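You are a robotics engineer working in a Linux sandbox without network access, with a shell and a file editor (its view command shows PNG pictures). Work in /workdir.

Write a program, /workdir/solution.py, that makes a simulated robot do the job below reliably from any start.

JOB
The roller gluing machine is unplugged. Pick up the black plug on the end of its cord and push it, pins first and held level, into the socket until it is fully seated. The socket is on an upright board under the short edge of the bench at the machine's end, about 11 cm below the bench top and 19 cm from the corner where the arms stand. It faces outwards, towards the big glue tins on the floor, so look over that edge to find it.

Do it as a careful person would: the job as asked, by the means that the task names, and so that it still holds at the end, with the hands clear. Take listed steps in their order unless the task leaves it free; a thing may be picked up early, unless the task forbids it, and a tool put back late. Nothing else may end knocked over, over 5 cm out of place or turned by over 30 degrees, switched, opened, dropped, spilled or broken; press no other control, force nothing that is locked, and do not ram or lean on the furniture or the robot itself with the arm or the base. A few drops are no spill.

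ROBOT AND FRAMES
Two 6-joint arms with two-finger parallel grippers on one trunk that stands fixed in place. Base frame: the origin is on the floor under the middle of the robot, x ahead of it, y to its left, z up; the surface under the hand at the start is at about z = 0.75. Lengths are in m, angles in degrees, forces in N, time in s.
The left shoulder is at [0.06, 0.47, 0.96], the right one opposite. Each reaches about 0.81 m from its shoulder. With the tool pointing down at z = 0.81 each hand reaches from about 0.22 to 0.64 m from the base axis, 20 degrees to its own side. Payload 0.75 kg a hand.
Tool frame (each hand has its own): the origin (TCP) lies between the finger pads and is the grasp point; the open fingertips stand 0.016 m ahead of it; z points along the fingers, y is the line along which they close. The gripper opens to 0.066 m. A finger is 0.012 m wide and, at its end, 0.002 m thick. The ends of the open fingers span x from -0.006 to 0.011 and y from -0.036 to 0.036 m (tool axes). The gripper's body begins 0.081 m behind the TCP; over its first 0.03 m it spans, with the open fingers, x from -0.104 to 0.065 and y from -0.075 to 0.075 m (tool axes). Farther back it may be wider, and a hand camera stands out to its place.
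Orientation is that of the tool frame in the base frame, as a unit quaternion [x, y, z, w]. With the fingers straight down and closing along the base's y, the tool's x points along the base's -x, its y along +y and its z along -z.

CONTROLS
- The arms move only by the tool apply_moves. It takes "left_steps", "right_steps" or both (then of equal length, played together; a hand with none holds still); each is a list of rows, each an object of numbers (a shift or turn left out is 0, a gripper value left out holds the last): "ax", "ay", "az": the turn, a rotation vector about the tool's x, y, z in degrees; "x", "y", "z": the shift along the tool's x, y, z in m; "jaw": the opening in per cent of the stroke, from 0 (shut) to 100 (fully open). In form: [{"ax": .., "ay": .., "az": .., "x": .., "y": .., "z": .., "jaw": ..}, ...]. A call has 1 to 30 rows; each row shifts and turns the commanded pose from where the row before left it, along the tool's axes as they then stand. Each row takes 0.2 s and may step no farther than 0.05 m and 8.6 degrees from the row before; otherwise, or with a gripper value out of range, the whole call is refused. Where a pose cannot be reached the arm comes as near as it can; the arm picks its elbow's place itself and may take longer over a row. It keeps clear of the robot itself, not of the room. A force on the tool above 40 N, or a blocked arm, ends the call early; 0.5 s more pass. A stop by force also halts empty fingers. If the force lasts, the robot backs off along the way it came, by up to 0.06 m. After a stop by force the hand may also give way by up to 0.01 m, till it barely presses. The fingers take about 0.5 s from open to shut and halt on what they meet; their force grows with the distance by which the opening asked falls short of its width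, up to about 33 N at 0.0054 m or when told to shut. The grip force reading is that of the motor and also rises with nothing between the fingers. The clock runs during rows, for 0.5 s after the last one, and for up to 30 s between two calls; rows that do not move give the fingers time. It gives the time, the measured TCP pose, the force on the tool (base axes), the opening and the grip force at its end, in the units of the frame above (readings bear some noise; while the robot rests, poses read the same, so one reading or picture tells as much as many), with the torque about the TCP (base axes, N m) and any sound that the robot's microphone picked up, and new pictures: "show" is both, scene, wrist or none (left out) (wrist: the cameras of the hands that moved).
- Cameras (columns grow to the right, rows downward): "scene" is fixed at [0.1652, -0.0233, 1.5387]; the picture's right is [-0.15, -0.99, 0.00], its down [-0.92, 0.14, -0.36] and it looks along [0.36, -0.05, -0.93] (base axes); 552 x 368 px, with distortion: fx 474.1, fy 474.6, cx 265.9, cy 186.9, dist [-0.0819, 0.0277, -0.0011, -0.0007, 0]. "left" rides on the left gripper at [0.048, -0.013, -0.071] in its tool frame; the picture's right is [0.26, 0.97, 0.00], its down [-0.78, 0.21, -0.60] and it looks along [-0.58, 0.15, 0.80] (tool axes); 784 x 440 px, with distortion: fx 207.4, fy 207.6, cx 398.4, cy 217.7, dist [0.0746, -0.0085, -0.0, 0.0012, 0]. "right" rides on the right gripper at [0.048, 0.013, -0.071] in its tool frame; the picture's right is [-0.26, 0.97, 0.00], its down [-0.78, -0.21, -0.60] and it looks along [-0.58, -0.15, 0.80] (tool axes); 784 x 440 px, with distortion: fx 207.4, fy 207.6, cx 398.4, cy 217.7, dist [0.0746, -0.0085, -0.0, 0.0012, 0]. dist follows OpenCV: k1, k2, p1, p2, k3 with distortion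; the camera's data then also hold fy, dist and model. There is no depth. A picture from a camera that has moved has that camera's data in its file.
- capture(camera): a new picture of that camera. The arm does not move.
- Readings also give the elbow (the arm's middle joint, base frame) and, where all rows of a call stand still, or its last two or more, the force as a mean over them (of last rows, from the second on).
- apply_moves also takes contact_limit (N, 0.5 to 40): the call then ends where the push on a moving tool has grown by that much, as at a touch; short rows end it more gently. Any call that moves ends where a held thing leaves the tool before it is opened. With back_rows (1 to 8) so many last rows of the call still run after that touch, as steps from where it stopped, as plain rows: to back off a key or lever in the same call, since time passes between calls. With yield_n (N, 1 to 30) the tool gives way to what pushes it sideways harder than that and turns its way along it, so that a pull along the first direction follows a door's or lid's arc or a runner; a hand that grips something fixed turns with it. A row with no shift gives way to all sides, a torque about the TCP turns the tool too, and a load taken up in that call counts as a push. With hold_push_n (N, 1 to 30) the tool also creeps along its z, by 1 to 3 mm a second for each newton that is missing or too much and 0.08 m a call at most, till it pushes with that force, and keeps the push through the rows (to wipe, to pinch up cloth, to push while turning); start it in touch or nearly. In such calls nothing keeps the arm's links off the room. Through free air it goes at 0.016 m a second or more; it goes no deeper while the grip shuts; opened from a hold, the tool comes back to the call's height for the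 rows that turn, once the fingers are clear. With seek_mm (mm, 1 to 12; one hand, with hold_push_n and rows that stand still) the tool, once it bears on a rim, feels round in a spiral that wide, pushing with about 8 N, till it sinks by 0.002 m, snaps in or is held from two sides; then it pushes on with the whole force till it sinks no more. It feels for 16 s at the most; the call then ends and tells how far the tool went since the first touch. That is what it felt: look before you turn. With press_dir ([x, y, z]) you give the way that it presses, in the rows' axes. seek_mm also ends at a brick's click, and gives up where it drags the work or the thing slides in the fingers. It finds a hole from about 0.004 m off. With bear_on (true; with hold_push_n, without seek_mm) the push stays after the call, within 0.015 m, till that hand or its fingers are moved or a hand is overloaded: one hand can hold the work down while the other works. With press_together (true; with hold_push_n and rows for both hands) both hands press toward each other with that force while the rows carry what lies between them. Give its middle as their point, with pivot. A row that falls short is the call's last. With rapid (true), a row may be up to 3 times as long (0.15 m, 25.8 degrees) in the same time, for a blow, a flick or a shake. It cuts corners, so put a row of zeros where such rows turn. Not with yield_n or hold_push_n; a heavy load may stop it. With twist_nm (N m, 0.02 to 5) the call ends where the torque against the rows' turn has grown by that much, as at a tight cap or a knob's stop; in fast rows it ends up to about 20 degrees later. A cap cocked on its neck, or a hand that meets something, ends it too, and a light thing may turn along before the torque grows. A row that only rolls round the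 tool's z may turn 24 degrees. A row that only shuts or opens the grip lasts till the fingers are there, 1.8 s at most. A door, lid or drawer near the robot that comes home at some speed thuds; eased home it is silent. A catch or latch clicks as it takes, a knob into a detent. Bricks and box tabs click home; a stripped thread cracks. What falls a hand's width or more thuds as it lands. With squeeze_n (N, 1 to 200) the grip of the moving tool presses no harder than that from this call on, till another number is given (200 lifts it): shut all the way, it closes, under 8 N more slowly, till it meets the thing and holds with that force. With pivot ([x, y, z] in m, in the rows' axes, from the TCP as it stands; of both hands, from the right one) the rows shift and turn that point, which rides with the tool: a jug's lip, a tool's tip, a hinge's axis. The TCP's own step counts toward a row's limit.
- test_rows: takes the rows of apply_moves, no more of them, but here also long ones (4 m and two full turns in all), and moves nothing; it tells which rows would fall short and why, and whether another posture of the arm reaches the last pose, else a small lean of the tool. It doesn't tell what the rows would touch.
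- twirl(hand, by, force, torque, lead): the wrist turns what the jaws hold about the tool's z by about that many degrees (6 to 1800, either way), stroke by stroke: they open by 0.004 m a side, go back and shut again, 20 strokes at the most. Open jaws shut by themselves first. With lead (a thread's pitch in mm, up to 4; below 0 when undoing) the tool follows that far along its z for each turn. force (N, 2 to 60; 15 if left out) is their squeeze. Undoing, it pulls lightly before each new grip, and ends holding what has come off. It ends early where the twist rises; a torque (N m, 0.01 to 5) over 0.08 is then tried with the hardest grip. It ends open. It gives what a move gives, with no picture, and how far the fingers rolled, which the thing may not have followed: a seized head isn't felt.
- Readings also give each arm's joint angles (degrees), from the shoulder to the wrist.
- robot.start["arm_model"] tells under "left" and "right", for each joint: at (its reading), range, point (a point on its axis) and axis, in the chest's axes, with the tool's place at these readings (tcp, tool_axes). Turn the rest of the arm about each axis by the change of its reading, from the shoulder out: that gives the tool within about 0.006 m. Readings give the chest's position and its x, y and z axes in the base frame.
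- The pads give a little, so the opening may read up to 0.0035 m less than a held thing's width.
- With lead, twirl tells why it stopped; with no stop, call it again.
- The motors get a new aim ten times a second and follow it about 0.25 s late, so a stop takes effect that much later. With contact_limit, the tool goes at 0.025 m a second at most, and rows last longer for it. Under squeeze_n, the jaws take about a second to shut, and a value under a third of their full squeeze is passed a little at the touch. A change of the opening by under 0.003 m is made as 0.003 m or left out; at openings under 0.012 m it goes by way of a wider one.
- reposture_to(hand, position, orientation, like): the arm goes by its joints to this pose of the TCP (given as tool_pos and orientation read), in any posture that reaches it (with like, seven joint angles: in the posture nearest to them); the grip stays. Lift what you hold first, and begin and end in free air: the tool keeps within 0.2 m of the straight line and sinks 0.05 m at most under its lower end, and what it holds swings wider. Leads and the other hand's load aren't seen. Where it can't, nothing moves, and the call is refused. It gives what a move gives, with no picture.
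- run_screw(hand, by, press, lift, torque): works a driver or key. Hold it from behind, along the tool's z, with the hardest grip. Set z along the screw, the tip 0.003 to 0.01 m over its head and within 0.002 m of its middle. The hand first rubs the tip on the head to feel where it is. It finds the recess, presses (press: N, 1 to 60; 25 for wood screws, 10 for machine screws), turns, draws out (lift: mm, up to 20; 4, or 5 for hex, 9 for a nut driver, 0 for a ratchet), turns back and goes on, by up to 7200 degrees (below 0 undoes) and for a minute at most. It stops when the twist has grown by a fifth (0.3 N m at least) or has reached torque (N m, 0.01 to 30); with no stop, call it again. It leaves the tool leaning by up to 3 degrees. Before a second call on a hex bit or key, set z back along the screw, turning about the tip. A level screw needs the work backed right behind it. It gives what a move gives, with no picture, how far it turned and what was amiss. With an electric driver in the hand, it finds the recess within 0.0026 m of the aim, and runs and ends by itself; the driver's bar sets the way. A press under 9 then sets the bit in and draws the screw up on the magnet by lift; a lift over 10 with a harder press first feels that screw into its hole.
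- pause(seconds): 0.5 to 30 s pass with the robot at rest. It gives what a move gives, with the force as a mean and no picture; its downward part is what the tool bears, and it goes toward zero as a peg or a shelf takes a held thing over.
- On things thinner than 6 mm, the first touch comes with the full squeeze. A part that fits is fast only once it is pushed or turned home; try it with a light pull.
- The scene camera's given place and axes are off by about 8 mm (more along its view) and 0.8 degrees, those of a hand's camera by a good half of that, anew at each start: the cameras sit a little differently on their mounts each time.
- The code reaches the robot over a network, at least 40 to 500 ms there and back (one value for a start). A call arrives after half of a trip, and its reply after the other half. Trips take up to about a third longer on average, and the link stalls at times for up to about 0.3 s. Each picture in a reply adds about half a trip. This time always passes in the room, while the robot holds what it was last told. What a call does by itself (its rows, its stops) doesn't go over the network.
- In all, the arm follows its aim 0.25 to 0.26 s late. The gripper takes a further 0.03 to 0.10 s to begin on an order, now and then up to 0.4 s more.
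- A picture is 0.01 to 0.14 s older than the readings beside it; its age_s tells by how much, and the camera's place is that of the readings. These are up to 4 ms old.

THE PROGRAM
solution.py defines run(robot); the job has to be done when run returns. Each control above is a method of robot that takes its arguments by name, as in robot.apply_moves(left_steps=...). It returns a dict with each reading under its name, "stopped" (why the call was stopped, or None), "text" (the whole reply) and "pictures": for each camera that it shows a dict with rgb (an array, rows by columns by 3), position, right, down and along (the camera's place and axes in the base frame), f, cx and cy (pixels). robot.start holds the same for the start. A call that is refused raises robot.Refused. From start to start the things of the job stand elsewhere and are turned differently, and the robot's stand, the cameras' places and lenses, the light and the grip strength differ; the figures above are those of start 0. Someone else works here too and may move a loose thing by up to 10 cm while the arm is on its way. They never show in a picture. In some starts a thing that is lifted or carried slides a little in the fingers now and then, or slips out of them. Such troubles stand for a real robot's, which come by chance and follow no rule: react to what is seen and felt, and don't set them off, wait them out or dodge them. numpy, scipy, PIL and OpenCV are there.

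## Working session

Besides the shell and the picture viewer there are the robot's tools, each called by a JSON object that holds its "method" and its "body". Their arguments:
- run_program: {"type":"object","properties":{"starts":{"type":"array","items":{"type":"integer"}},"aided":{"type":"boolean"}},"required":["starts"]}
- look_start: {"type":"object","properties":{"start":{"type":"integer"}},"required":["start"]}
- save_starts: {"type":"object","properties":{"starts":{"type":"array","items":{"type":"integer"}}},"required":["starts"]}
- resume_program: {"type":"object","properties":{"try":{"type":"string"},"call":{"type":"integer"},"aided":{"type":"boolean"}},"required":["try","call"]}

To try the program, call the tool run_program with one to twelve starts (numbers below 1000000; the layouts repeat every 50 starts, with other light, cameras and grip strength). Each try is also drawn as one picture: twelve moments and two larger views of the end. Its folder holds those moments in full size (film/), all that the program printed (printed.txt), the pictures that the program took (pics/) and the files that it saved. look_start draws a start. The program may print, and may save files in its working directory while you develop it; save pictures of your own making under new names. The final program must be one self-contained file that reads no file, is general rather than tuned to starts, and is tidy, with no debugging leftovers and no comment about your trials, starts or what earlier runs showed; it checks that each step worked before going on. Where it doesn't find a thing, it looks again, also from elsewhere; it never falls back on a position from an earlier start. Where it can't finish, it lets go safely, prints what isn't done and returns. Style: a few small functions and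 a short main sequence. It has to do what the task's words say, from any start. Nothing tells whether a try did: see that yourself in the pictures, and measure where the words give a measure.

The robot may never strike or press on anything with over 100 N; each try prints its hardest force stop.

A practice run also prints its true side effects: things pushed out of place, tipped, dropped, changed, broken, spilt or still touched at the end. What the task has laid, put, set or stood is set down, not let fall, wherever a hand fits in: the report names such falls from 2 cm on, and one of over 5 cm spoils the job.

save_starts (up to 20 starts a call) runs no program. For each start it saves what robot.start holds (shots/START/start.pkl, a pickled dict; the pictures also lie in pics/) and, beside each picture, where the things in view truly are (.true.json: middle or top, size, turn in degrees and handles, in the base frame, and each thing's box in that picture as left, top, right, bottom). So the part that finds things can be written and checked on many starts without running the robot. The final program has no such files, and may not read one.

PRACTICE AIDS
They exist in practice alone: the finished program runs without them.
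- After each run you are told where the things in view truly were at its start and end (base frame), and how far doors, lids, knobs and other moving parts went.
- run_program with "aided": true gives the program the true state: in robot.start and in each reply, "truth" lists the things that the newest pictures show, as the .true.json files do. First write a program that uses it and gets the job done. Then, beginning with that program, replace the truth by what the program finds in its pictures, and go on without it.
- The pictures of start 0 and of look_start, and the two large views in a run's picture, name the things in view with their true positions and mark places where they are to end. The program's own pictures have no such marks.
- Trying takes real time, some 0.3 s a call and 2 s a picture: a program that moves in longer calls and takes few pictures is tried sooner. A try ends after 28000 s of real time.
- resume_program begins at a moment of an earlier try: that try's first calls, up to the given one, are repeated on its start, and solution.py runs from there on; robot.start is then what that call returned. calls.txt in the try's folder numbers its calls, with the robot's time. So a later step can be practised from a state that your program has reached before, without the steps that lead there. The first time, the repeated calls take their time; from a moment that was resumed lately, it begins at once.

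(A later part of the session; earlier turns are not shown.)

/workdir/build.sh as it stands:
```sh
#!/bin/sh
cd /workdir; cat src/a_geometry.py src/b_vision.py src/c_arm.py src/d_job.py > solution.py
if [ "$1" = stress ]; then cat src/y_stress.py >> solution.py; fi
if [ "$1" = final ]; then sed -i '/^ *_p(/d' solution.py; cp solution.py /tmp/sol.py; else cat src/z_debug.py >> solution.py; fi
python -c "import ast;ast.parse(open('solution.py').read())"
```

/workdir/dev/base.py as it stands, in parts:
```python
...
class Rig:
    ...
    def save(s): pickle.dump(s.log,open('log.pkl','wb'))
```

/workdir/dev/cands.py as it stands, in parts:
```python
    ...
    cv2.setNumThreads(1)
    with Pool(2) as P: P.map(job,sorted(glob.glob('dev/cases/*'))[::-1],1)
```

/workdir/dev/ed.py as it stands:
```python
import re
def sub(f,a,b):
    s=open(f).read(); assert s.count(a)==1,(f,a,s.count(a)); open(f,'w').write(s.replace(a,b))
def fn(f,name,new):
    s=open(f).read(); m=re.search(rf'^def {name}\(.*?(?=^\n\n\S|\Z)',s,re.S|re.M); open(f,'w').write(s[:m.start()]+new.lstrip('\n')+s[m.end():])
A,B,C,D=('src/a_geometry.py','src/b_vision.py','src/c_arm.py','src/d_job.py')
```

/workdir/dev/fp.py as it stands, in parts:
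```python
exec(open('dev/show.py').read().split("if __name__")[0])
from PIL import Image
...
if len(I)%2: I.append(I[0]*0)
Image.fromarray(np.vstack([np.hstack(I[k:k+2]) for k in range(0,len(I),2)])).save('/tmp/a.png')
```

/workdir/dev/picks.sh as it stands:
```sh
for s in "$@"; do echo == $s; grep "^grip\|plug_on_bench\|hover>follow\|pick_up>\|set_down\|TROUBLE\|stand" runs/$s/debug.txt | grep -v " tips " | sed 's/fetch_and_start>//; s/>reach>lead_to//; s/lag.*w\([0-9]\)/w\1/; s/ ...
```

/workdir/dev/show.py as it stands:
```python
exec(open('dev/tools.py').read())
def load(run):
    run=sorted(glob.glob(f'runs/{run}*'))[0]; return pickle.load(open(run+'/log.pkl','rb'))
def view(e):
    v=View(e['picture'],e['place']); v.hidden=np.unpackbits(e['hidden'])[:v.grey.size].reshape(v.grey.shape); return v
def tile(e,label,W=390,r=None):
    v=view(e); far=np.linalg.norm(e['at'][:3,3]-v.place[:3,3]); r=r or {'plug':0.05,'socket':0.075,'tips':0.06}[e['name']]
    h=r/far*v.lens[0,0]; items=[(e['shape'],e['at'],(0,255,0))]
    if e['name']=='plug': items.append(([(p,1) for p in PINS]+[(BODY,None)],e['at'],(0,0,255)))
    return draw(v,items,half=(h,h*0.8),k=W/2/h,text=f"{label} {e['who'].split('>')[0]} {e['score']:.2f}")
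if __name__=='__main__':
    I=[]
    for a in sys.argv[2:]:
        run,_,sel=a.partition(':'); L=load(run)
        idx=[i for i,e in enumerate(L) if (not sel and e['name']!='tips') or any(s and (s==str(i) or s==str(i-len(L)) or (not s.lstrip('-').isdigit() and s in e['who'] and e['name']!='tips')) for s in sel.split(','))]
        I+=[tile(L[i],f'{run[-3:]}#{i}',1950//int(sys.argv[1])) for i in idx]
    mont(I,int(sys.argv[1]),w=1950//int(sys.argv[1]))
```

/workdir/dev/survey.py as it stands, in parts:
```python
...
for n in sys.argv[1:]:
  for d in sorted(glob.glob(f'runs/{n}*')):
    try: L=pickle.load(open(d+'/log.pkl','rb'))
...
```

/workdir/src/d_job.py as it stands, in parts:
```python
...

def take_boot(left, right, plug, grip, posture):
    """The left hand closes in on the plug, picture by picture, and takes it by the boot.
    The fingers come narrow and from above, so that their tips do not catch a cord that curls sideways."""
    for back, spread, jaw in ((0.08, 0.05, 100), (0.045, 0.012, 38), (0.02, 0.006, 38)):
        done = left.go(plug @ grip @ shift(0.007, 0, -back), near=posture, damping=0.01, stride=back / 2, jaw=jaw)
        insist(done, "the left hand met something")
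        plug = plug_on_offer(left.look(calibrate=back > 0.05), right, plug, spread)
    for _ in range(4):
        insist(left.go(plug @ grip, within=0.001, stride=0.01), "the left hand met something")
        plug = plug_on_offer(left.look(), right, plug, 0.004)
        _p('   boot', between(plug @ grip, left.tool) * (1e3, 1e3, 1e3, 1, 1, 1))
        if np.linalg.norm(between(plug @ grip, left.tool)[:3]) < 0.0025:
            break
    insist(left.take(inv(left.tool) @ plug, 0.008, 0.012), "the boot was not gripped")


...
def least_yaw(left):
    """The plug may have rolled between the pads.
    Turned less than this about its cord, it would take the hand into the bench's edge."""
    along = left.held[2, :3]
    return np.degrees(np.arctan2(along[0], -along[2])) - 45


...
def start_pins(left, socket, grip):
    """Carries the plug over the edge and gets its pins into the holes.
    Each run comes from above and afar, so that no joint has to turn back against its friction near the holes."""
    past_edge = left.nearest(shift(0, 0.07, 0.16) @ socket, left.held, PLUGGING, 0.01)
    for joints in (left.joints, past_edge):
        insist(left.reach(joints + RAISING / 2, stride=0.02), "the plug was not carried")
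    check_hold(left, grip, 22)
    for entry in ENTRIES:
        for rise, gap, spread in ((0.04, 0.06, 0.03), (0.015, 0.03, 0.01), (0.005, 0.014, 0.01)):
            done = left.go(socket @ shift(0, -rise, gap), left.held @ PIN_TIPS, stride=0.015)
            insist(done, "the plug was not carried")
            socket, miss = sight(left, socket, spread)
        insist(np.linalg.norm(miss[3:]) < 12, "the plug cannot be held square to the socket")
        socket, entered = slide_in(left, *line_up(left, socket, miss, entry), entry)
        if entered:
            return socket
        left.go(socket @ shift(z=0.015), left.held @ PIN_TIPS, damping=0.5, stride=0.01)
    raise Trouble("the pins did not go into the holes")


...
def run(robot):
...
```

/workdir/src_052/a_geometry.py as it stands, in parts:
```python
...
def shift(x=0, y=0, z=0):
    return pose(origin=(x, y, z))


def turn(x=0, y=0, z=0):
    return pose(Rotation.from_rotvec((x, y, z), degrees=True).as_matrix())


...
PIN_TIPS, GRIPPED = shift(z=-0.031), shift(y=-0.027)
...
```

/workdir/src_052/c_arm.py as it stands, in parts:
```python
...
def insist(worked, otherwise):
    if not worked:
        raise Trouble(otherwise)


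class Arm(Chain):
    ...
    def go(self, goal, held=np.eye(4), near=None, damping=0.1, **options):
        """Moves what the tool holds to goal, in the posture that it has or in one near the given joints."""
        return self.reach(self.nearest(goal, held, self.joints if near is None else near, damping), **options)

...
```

{"method": "run_program", "body": {"starts": [70,120,170,87,184,53]}}

```text
start 70: the program ran to its end; ended at 181 s after 85 calls; force stops 0; side effects: none; picture: runs/054_start70/film.png
truly, at the start (base frame, m): roller gluing machine plug middle [0.31, -0.077, 0.769], turned -84.0 degrees; socket middle [0.43, -0.002, 0.64], turned -180.0 degrees; wooden mallet middle [0.694, -0.316, 0.804], turned 151.0 degrees; tangle of rubber bands middle [0.637, -0.204, 0.769], turned 105.0 degrees; tangle of rubber bands middle [0.615, -0.12, 0.769], turned 105.0 degrees; white work tray middle [0.565, -0.385, 0.765], turned 90.0 degrees; tangle of rubber bands middle [0.659, -0.285, 0.769], turned 105.0 degrees; rubber band tin middle [0.666, -0.195, 0.769], turned 105.0 degrees; tangle of rubber bands middle [0.695, -0.187, 0.769], turned 105.0 degrees; tangle of rubber bands middle [0.673, -0.105, 0.769], turned 105.0 degrees; tangle of rubber bands middle [0.717, -0.269, 0.769], turned 105.0 degrees; glue pot lid middle [0.72, -0.409, 0.834], turned 90.0 degrees; roller gluing machine cord middle [0.501, -0.002, 0.67]; yellow glue pot middle [0.72, -0.409, 0.793], turned 90.0 degrees; yellow pull ring middle [0.671, -0.459, 0.752], turned 98.0 degrees; leather strip middle [0.768, -0.202, 0.751], turned 110.0 degrees
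truly, at the end (base frame, m): roller gluing machine plug middle [0.43, 0.012, 0.64], turned 0.0 degrees; socket middle [0.43, -0.002, 0.64], turned -180.0 degrees; roller gluing machine cord middle [0.553, 0.023, 0.68]; tangle of rubber bands middle [0.615, -0.12, 0.769], turned 105.0 degrees; white work tray middle [0.565, -0.385, 0.765], turned 90.0 degrees; batch card middle [0.552, -0.57, 0.759], turned 99.0 degrees; glued block of batch cards middle [0.548, -0.575, 0.755], turned 92.0 degrees; tangle of rubber bands middle [0.673, -0.105, 0.769], turned 105.0 degrees; wooden mallet middle [0.694, -0.316, 0.804], turned 151.0 degrees; tangle of rubber bands middle [0.637, -0.204, 0.769], turned 105.0 degrees; yellow pull ring middle [0.671, -0.459, 0.752], turned 98.0 degrees; glue pot lid middle [0.72, -0.409, 0.834], turned 90.0 degrees; rubber band tin middle [0.666, -0.195, 0.769], turned 105.0 degrees; tangle of rubber bands middle [0.659, -0.285, 0.769], turned 105.0 degrees; tangle of rubber bands middle [0.695, -0.187, 0.769], turned 105.0 degrees; tally sheet middle [0.687, -0.557, 0.764], its own corners [[0.772, -0.627, 0.763], [0.781, -0.5, 0.764], [0.602, -0.487, 0.764], [0.593, -0.615, 0.763]], 100% lying open
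The plug is seated in the socket.

start 120: the program ran to its end; ended at 166 s after 79 calls; force stops 0; side effects: none; picture: runs/054_start120/film.png
truly, at the start (base frame, m): roller gluing machine plug middle [0.31, -0.077, 0.769], turned -84.0 degrees; socket middle [0.43, -0.002, 0.64], turned -180.0 degrees; wooden mallet middle [0.695, -0.316, 0.804], turned 151.0 degrees; tangle of rubber bands middle [0.615, -0.12, 0.769], turned 105.0 degrees; tangle of rubber bands middle [0.637, -0.203, 0.769], turned 105.0 degrees; roller gluing machine cord middle [0.501, -0.002, 0.67]; white work tray middle [0.565, -0.385, 0.765], turned 90.0 degrees; rubber band tin middle [0.666, -0.194, 0.769], turned 105.0 degrees; tangle of rubber bands middle [0.659, -0.284, 0.769], turned 105.0 degrees; tangle of rubber bands middle [0.673, -0.105, 0.769], turned 105.0 degrees; tangle of rubber bands middle [0.695, -0.187, 0.769], turned 105.0 degrees; tangle of rubber bands middle [0.717, -0.269, 0.769], turned 105.0 degrees; glue pot lid middle [0.72, -0.408, 0.834], turned 90.0 degrees
truly, at the end (base frame, m): roller gluing machine plug middle [0.43, 0.012, 0.64], turned 0.0 degrees; socket middle [0.43, -0.002, 0.64], turned -180.0 degrees; roller gluing machine cord middle [0.555, 0.014, 0.631]; tangle of rubber bands middle [0.615, -0.12, 0.769], turned 105.0 degrees; white work tray middle [0.565, -0.385, 0.765], turned 90.0 degrees; batch card middle [0.552, -0.57, 0.759], turned 99.0 degrees; glued block of batch cards middle [0.548, -0.575, 0.755], turned 92.0 degrees; tangle of rubber bands middle [0.673, -0.105, 0.769], turned 105.0 degrees; wooden mallet middle [0.695, -0.316, 0.804], turned 151.0 degrees; tangle of rubber bands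 middle [0.637, -0.203, 0.769], turned 105.0 degrees; yellow pull ring middle [0.672, -0.459, 0.752], turned 98.0 degrees; rubber band tin middle [0.666, -0.194, 0.769], turned 105.0 degrees; glue pot lid middle [0.72, -0.408, 0.834], turned 90.0 degrees; tangle of rubber bands middle [0.659, -0.284, 0.769], turned 105.0 degrees; tangle of rubber bands middle [0.695, -0.187, 0.769], turned 105.0 degrees; tally sheet middle [0.687, -0.557, 0.764], its own corners [[0.773, -0.627, 0.763], [0.782, -0.499, 0.764], [0.602, -0.487, 0.764], [0.593, -0.615, 0.763]], 100% lying open
The plug is seated in the socket.

start 170: the program ran to its end; ended at 155 s after 78 calls; force stops 0; side effects: none; picture: runs/054_start170/film.png
truly, at the start (base frame, m): roller gluing machine plug middle [0.31, -0.077, 0.769], turned -84.0 degrees; socket middle [0.43, -0.002, 0.64], turned -180.0 degrees; wooden mallet middle [0.694, -0.316, 0.804], turned 151.0 degrees; white work tray middle [0.565, -0.385, 0.765], turned 90.0 degrees; tangle of rubber bands middle [0.637, -0.204, 0.769], turned 105.0 degrees; tangle of rubber bands middle [0.615, -0.12, 0.769], turned 105.0 degrees; tangle of rubber bands middle [0.659, -0.285, 0.769], turned 105.0 degrees; rubber band tin middle [0.666, -0.195, 0.769], turned 105.0 degrees; tangle of rubber bands middle [0.695, -0.187, 0.769], turned 105.0 degrees; tangle of rubber bands middle [0.673, -0.105, 0.769], turned 105.0 degrees; roller gluing machine cord middle [0.501, -0.002, 0.67]; glue pot lid middle [0.72, -0.409, 0.834], turned 90.0 degrees; tangle of rubber bands middle [0.717, -0.269, 0.769], turned 105.0 degrees; yellow glue pot middle [0.72, -0.409, 0.793], turned 90.0 degrees; yellow pull ring middle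 [0.671, -0.459, 0.752], turned 98.0 degrees; batch card middle [0.552, -0.57, 0.759], turned 99.0 degrees
truly, at the end (base frame, m): roller gluing machine plug middle [0.43, 0.012, 0.64], turned 0.0 degrees; socket middle [0.43, -0.002, 0.64], turned -180.0 degrees; roller gluing machine cord middle [0.542, 0.003, 0.592]; tangle of rubber bands middle [0.615, -0.12, 0.769], turned 105.0 degrees; white work tray middle [0.565, -0.385, 0.765], turned 90.0 degrees; batch card middle [0.552, -0.57, 0.759], turned 99.0 degrees; glued block of batch cards middle [0.548, -0.575, 0.755], turned 92.0 degrees; tangle of rubber bands middle [0.673, -0.105, 0.769], turned 105.0 degrees; wooden mallet middle [0.694, -0.316, 0.804], turned 151.0 degrees; rubber stamp middle [0.545, -0.7, 0.79], turned 90.0 degrees; tangle of rubber bands middle [0.637, -0.204, 0.769], turned 105.0 degrees; rubber band tin middle [0.666, -0.195, 0.769], turned 105.0 degrees; yellow pull ring middle [0.671, -0.459, 0.752], turned 98.0 degrees; glue pot lid middle [0.72, -0.409, 0.834], turned 90.0 degrees; tangle of rubber bands middle [0.695, -0.187, 0.769], turned 105.0 degrees; tangle of rubber bands middle [0.659, -0.285, 0.769], turned 105.0 degrees
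The plug is seated in the socket.

start 87: the program ran to its end; ended at 161 s after 87 calls; force stops 0; side effects: none; picture: runs/054_start87/film.png
truly, at the start (base frame, m): roller gluing machine plug middle [0.582, -0.006, 0.771], turned 119.0 degrees; socket middle [0.53, 0.048, 0.64], turned -180.0 degrees; wooden mallet middle [0.794, -0.266, 0.804], turned 151.0 degrees; white work tray middle [0.665, -0.335, 0.765], turned 90.0 degrees; tangle of rubber bands middle [0.715, -0.07, 0.769], turned 105.0 degrees; tangle of rubber bands middle [0.737, -0.154, 0.769], turned 105.0 degrees; tangle of rubber bands middle [0.759, -0.235, 0.769], turned 105.0 degrees; rubber band tin middle [0.766, -0.145, 0.769], turned 105.0 degrees
truly, at the end (base frame, m): roller gluing machine plug middle [0.53, 0.062, 0.64], turned 0.0 degrees; socket middle [0.53, 0.048, 0.64], turned -180.0 degrees; tangle of rubber bands middle [0.715, -0.07, 0.769], turned 105.0 degrees; roller gluing machine cord middle [0.755, 0.034, 0.572]; tangle of rubber bands middle [0.737, -0.154, 0.769], turned 105.0 degrees; batch card middle [0.652, -0.52, 0.759], turned 99.0 degrees; glued block of batch cards middle [0.648, -0.525, 0.755], turned 92.0 degrees; rubber band tin middle [0.766, -0.145, 0.769], turned 105.0 degrees; tangle of rubber bands middle [0.795, -0.137, 0.769], turned 105.0 degrees; white work tray middle [0.665, -0.335, 0.765], turned 90.0 degrees; rubber stamp middle [0.645, -0.65, 0.79], turned 90.0 degrees; wooden mallet middle [0.794, -0.266, 0.804], turned 151.0 degrees
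The plug is seated in the socket.

start 184: the program ran to its end; ended at 241 s after 115 calls; force stops 0; side effects: none; picture: runs/054_start184/film.png
truly, at the start (base frame, m): roller gluing machine plug middle [0.436, -0.042, 0.771], turned -11.0 degrees; socket middle [0.48, -0.002, 0.64], turned -180.0 degrees; wooden mallet middle [0.744, -0.316, 0.804], turned 151.0 degrees; white work tray middle [0.615, -0.385, 0.765], turned 90.0 degrees; tangle of rubber bands middle [0.665, -0.12, 0.769], turned 105.0 degrees; tangle of rubber bands middle [0.687, -0.204, 0.769], turned 105.0 degrees; tangle of rubber bands middle [0.709, -0.285, 0.769], turned 105.0 degrees; rubber band tin middle [0.716, -0.195, 0.769], turned 105.0 degrees; tangle of rubber bands middle [0.723, -0.105, 0.769], turned 105.0 degrees; tangle of rubber bands middle [0.745, -0.187, 0.769], turned 105.0 degrees
truly, at the end (base frame, m): roller gluing machine plug middle [0.48, 0.012, 0.64], turned 0.0 degrees; socket middle [0.48, -0.002, 0.64], turned -180.0 degrees; roller gluing machine cord middle [0.678, -0.011, 0.555]; white work tray middle [0.615, -0.385, 0.765], turned 90.0 degrees; batch card middle [0.602, -0.57, 0.759], turned 99.0 degrees; glued block of batch cards middle [0.598, -0.575, 0.755], turned 92.0 degrees; wooden mallet middle [0.744, -0.316, 0.804], turned 151.0 degrees; rubber band tin middle [0.716, -0.195, 0.769], turned 105.0 degrees; rubber stamp middle [0.595, -0.7, 0.79], turned 90.0 degrees
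Once more: the plug had to be put within better reach.
The plug is seated in the socket.

start 53: the program ran to its end; ended at 136 s after 70 calls; force stops 0; side effects: none; picture: runs/054_start53/film.png
truly, at the start (base frame, m): roller gluing machine plug middle [0.443, -0.06, 0.766], turned -55.0 degrees; socket middle [0.48, -0.002, 0.64], turned -180.0 degrees; roller gluing machine cord middle [0.576, 0.002, 0.661]
truly, at the end (base frame, m): roller gluing machine plug middle [0.48, 0.012, 0.64], turned -1.0 degrees; socket middle [0.48, -0.002, 0.64], turned -180.0 degrees; roller gluing machine cord middle [0.601, 0.007, 0.578]; tangle of rubber bands middle [0.665, -0.12, 0.769], turned 105.0 degrees; tangle of rubber bands middle [0.723, -0.105, 0.769], turned 105.0 degrees; white work tray middle [0.615, -0.385, 0.765], turned 90.0 degrees; batch card middle [0.602, -0.57, 0.759], turned 99.0 degrees; glued block of batch cards middle [0.598, -0.575, 0.755], turned 92.0 degrees; wooden mallet middle [0.744, -0.316, 0.804], turned 151.0 degrees; rubber band tin middle [0.716, -0.195, 0.769], turned 105.0 degrees
The plug is seated in the socket.
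```

```bash
cd /workdir && cp -r src src_054; for r in runs/054*; do echo $r; grep "^grip\|   held\|TROUBLE\|   boot\|plug_on_offer" $r/debug.txt | sed 's/fetch_and_start>//; s/ d \[.*s)//; s/  */ /g' | cut -c1-130; done; cat > dev/boots.py <<'EOF'
"""Crops of the last view before the boot is taken, and after, for each run."""
exec(open('dev/show.py').read().split("if __name__")[0])
from PIL import Image
I=[]
for d in [d for n in sys.argv[1:] for d in sorted(glob.glob(f'runs/{n}*'))]:
    L=pickle.load(open(d+'/log.pkl','rb'))
    for i,e in enumerate(L):
        if 'fetch>check_hold' in e['who'] and 'take_boot' in L[i-1]['who']:
            for q in (L[i-1],e):
                im=np.ascontiguousarray(q['picture']['rgb'][50:330,260:540]); im=cv2.resize(im,(325,325)); cv2.putText(im,d[5:]+f' {i}',(3,15),0,0.5,(255,255,0),1); I.append(im)
while len(I)%6: I.append(I[0]*0)
Image.fromarray(np.vstack([np.hstack(I[k:k+6]) for k in range(0,len(I),6)])).save('/tmp/a.png')
EOF
python dev/boots.py 054
```

```text
runs/054_start120
grip lean 20 side -0 flip 1 [ 58.8 33.7 97.1 -7.8 47.4 -117.6] [ 44.7 30. 95.6 24. 46.7 -75.7] True
c19 t69 #14 fetch>take_boot>plug_on_offer plug 0.73 at [351.3 -82.1 801.2] [-162.4 -2.8 2. ] 
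c21 t75 #15 fetch>take_boot>plug_on_offer plug 0.74 at [349.6 -83.1 804.6] [-160.1 0.4 6.2] 
c23 t78 #16 fetch>take_boot>plug_on_offer plug 0.74 at [347.2 -82.5 805.5] [-160. 0.5 8.2] 
c27 t84 #17 fetch>take_boot>plug_on_offer plug 0.74 at [346.3 -83.4 805.7] [-160.8 -0.2 7.9] 
 boot [-0.3 -1.5 -0.4 0.8 0.8 0.1]
 held [ 0.4 0.2 -3. 1.4 -4. 1.8]
 held [-0.5 0.6 -1. 3. -6.5 2.1]
runs/054_start170
grip lean 20 side -0 flip 1 [ 57.9 33.6 97.4 -5.6 46.5 -120.9] [ 45. 29.9 95.8 24. 46.6 -75.5] True
c19 t73 #15 fetch>take_boot>plug_on_offer plug 0.71 at [346.9 -82.6 799.7] [-160.4 -0.3 2.4] 
c21 t79 #16 fetch>take_boot>plug_on_offer plug 0.72 at [345.2 -81.5 804.4] [-161.5 -1.2 5.4] 
c23 t82 #17 fetch>take_boot>plug_on_offer plug 0.73 at [345.4 -82.3 805. ] [-159.1 3. 9.5] 
c28 t87 #18 fetch>take_boot>plug_on_offer plug 0.73 at [342.8 -83.3 803.5] [-160.1 0.7 8.4] 
 boot [ 0.4 -2.2 -0.9 0.5 1.1 0.8]
 held [ 0.7 0.1 -3.1 1. -6.8 0.7]
 held [ 0.6 0.4 -2. 3.9 -11. 2.1]
runs/054_start184
grip lean -0 side -0 flip 1 [ 50.3 62.1 40.3 -3.5 81.2 150.2] [ 50.2 34.5 90.3 10.8 46.5 132.7] False
TROUBLE the plug had to be put within better reach
grip lean 20 side -0 flip 1 [ 51. 44.7 74. 5.4 62.2 125. ] [ 40.9 34. 88.2 23.2 51.1 -77.8] True
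c49 t148 #28 fetch>take_boot>plug_on_offer plug 0.72 at [392.8 -96.6 812.3] [-171.5 -7.7 -1.9] 
c51 t153 #29 fetch>take_boot>plug_on_offer plug 0.74 at [396.1 -97.4 812.4] [-167.2 -4.3 1.4] 
c53 t156 #30 fetch>take_boot>plug_on_offer plug 0.74 at [394.9 -98.3 814.6] [-167.7 -4.5 1.7] 
c59 t162 #31 fetch>take_boot>plug_on_offer plug 0.74 at [394.8 -98.7 815.3] [-167.4 -4.1 2.2] 
 boot [ 2.1 -2.4 -2.3 -0.2 -0.4 -0. ]
c65 t168 #32 fetch>take_boot>plug_on_offer plug 0.72 at [394.8 -98.9 815.5] [-167.8 -4.3 1.5] 
 boot [-1. 0.7 0.2 0.5 0.3 0.5]
 held [ 0.3 1.1 -1.6 -1.7 -6.3 -0.8]
 held [ 0.4 1.4 -2.2 -0.5 -7.3 0. ]
runs/054_start53
c12 t53 #11 fetch>take_boot>plug_on_offer plug 0.80 at [448.9 -54.2 771.8] [-52. -44.5 2.9] 
c14 t63 #12 fetch>take_boot>plug_on_offer plug 0.81 at [448.4 -53.8 772.8] [-52.4 -45.3 3.9] 
c16 t66 #13 fetch>take_boot>plug_on_offer plug 0.79 at [448.7 -54.1 773.4] [-53. -45.9 3.3] 
c21 t71 #14 fetch>take_boot>plug_on_offer plug 0.78 at [449.3 -55.1 773.5] [-51.7 -45.9 3.4] 
 boot [ 1.1 -2. -0.1 0.1 -0.5 1. ]
 held [-1. -0.7 -0.7 0.4 -1.7 0.7]
 held [-1. -0.6 -1. 1. -0.4 1.1]
runs/054_start70
grip lean 20 side -0 flip 1 [ 59.7 31. 102.5 -11.7 39.6 -114. ] [ 44.8 29.7 96.3 24.1 46.5 -75.8] True
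c20 t74 #16 fetch>take_boot>plug_on_offer plug 0.73 at [346.8 -85.7 799.4] [-159.5 1.8 2.9] 
c22 t80 #17 fetch>take_boot>plug_on_offer plug 0.73 at [343.5 -83.4 803.4] [-161.7 -0.5 5.3] 
c24 t84 #18 fetch>take_boot>plug_on_offer plug 0.76 at [344.9 -84.5 804.8] [-160.7 0.2 7.3] 
c30 t92 #19 fetch>take_boot>plug_on_offer plug 0.74 at [343.7 -85.4 803.5] [-159.9 1.6 8.2] 
 boot [ 1.5 -3.1 -3.2 -1. -2.2 -0.6]
c33 t96 #20 fetch>take_boot>plug_on_offer plug 0.75 at [342.8 -85.2 803.8] [-160.3 1. 8. ] 
 boot [-0.8 -1.3 0.6 0.3 0.1 -0.2]
 held [ 1.8 -0.2 -1.1 2.3 -3. 0.5]
 held [-1.6 0.6 1.1 3.2 -7.3 2. ]
runs/054_start87
grip lean 30 side -0 flip 1 [43.6 67.1 34.4 -9. 49.8 25. ] [ 36.6 52.6 55.8 31.3 63.4 -80.7] True
c19 t73 #15 fetch>take_boot>plug_on_offer plug 0.77 at [486.5 -31.5 818.5] [-158.2 6.8 1.8] 
c21 t79 #16 fetch>take_boot>plug_on_offer plug 0.75 at [487.3 -27.8 817.4] [-157.8 6.8 2.5] 
c23 t81 #17 fetch>take_boot>plug_on_offer plug 0.74 at [486.7 -27. 817.1] [-156.7 8.1 4.1] 
c29 t87 #18 fetch>take_boot>plug_on_offer plug 0.76 at [486.7 -25.7 816.9] [-156.8 7.9 4.4] 
 boot [-1.6 0.2 2.3 -0.2 -0.3 -0.1]
c35 t93 #19 fetch>take_boot>plug_on_offer plug 0.75 at [486.8 -25.6 816.6] [-156.7 7.9 4.4] 
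 boot [-0.5 -0.6 -1.2 -0. -0.4 0. ]
 held [-1.9 0.7 -0.7 2.1 -1.3 0.5]
 held [-0.1 1.8 -0.9 3.6 -5.9 2.1]
```

View /tmp/a.png

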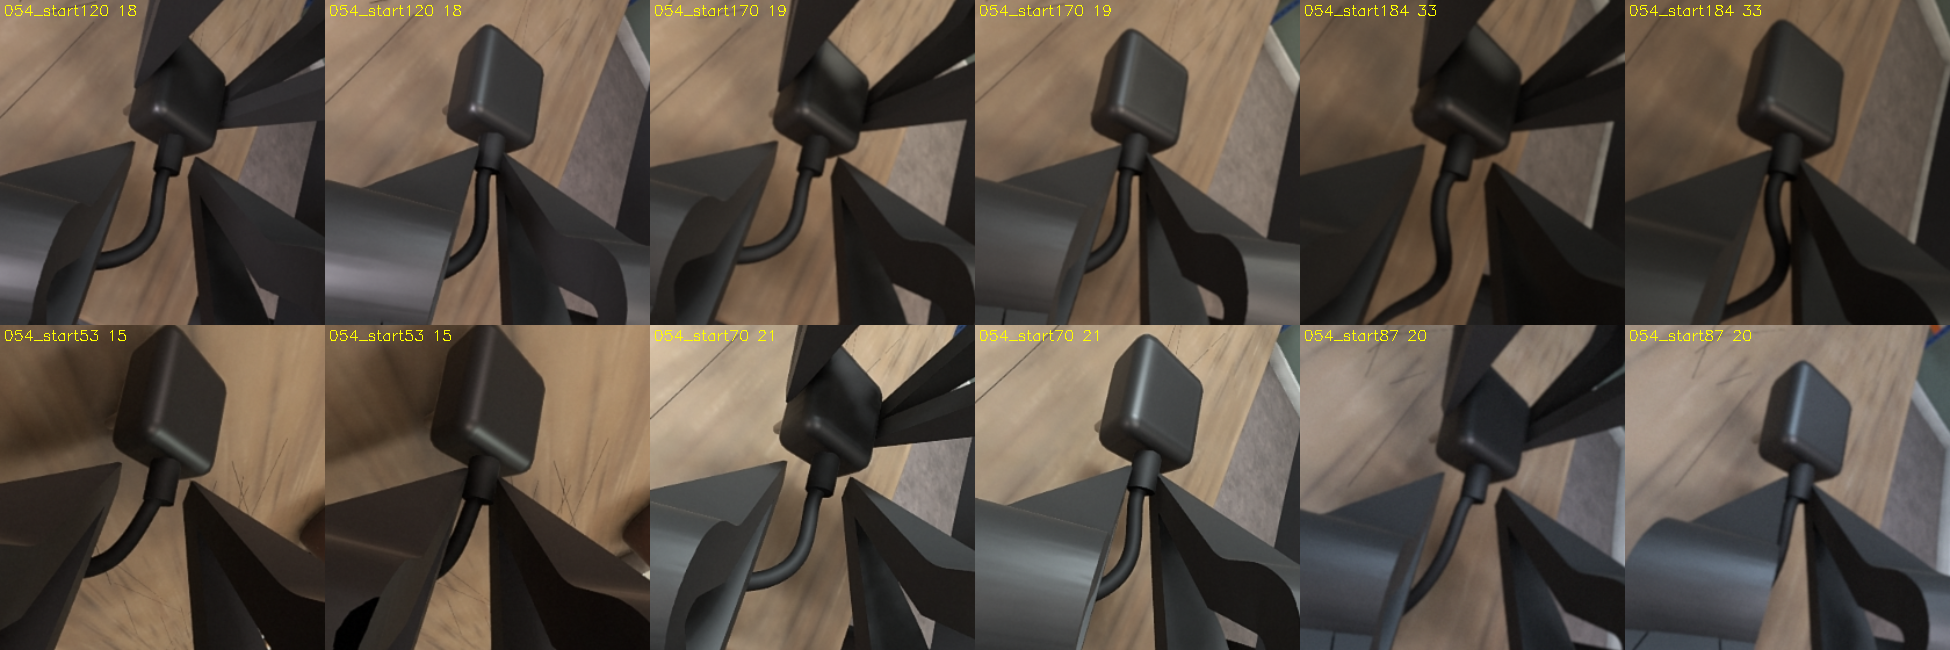

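```bash
cd /workdir && python - <<'EOF'
exec(open('dev/ed.py').read())
sub(D,"""            done = left.go(socket @ shift(0, -rise, gap), left.held @ PIN_TIPS, stride=0.015)
            insist(done, "the plug was not carried")
""","""            goal = socket @ shift(0, -rise, gap) @ turn(y=max(0, least_yaw(left)))
            insist(left.go(goal, left.held @ PIN_TIPS, stride=0.012), "the plug was not carried")
""")
import pickle,glob
T=[]
for f in sorted(glob.glob('dev/cases/*')):
    c=pickle.load(open(f,'rb')); t=c['scene'][0]['truth']
    if t: T.append((t['tilt'],c['name'],round(t['centre'][2],3)))
print(len(T),[x for x in T if x[0]>56])
EOF
./build.sh
```

```text
123 [(65, '044_start33_32', 0.769), (65, '044_start33_50', 0.769), (65, '044_start33_67', 0.769), (65, '044_start33_84', 0.769), (62, '046_start11_111', 0.77), (67, '046_start11_43', 0.769), (62, '046_start11_67', 0.77), (61, '046_start11_86', 0.77), (180, '047_start8_25', 0.771), (180, '047_start8_34', 0.771), (180, '047_start8_43', 0.771), (180, '047_start8_52', 0.771), (180, '047_start8_61', 0.771), (180, '047_start8_72', 0.771), (60, '052_start15_89', 0.77)]
```

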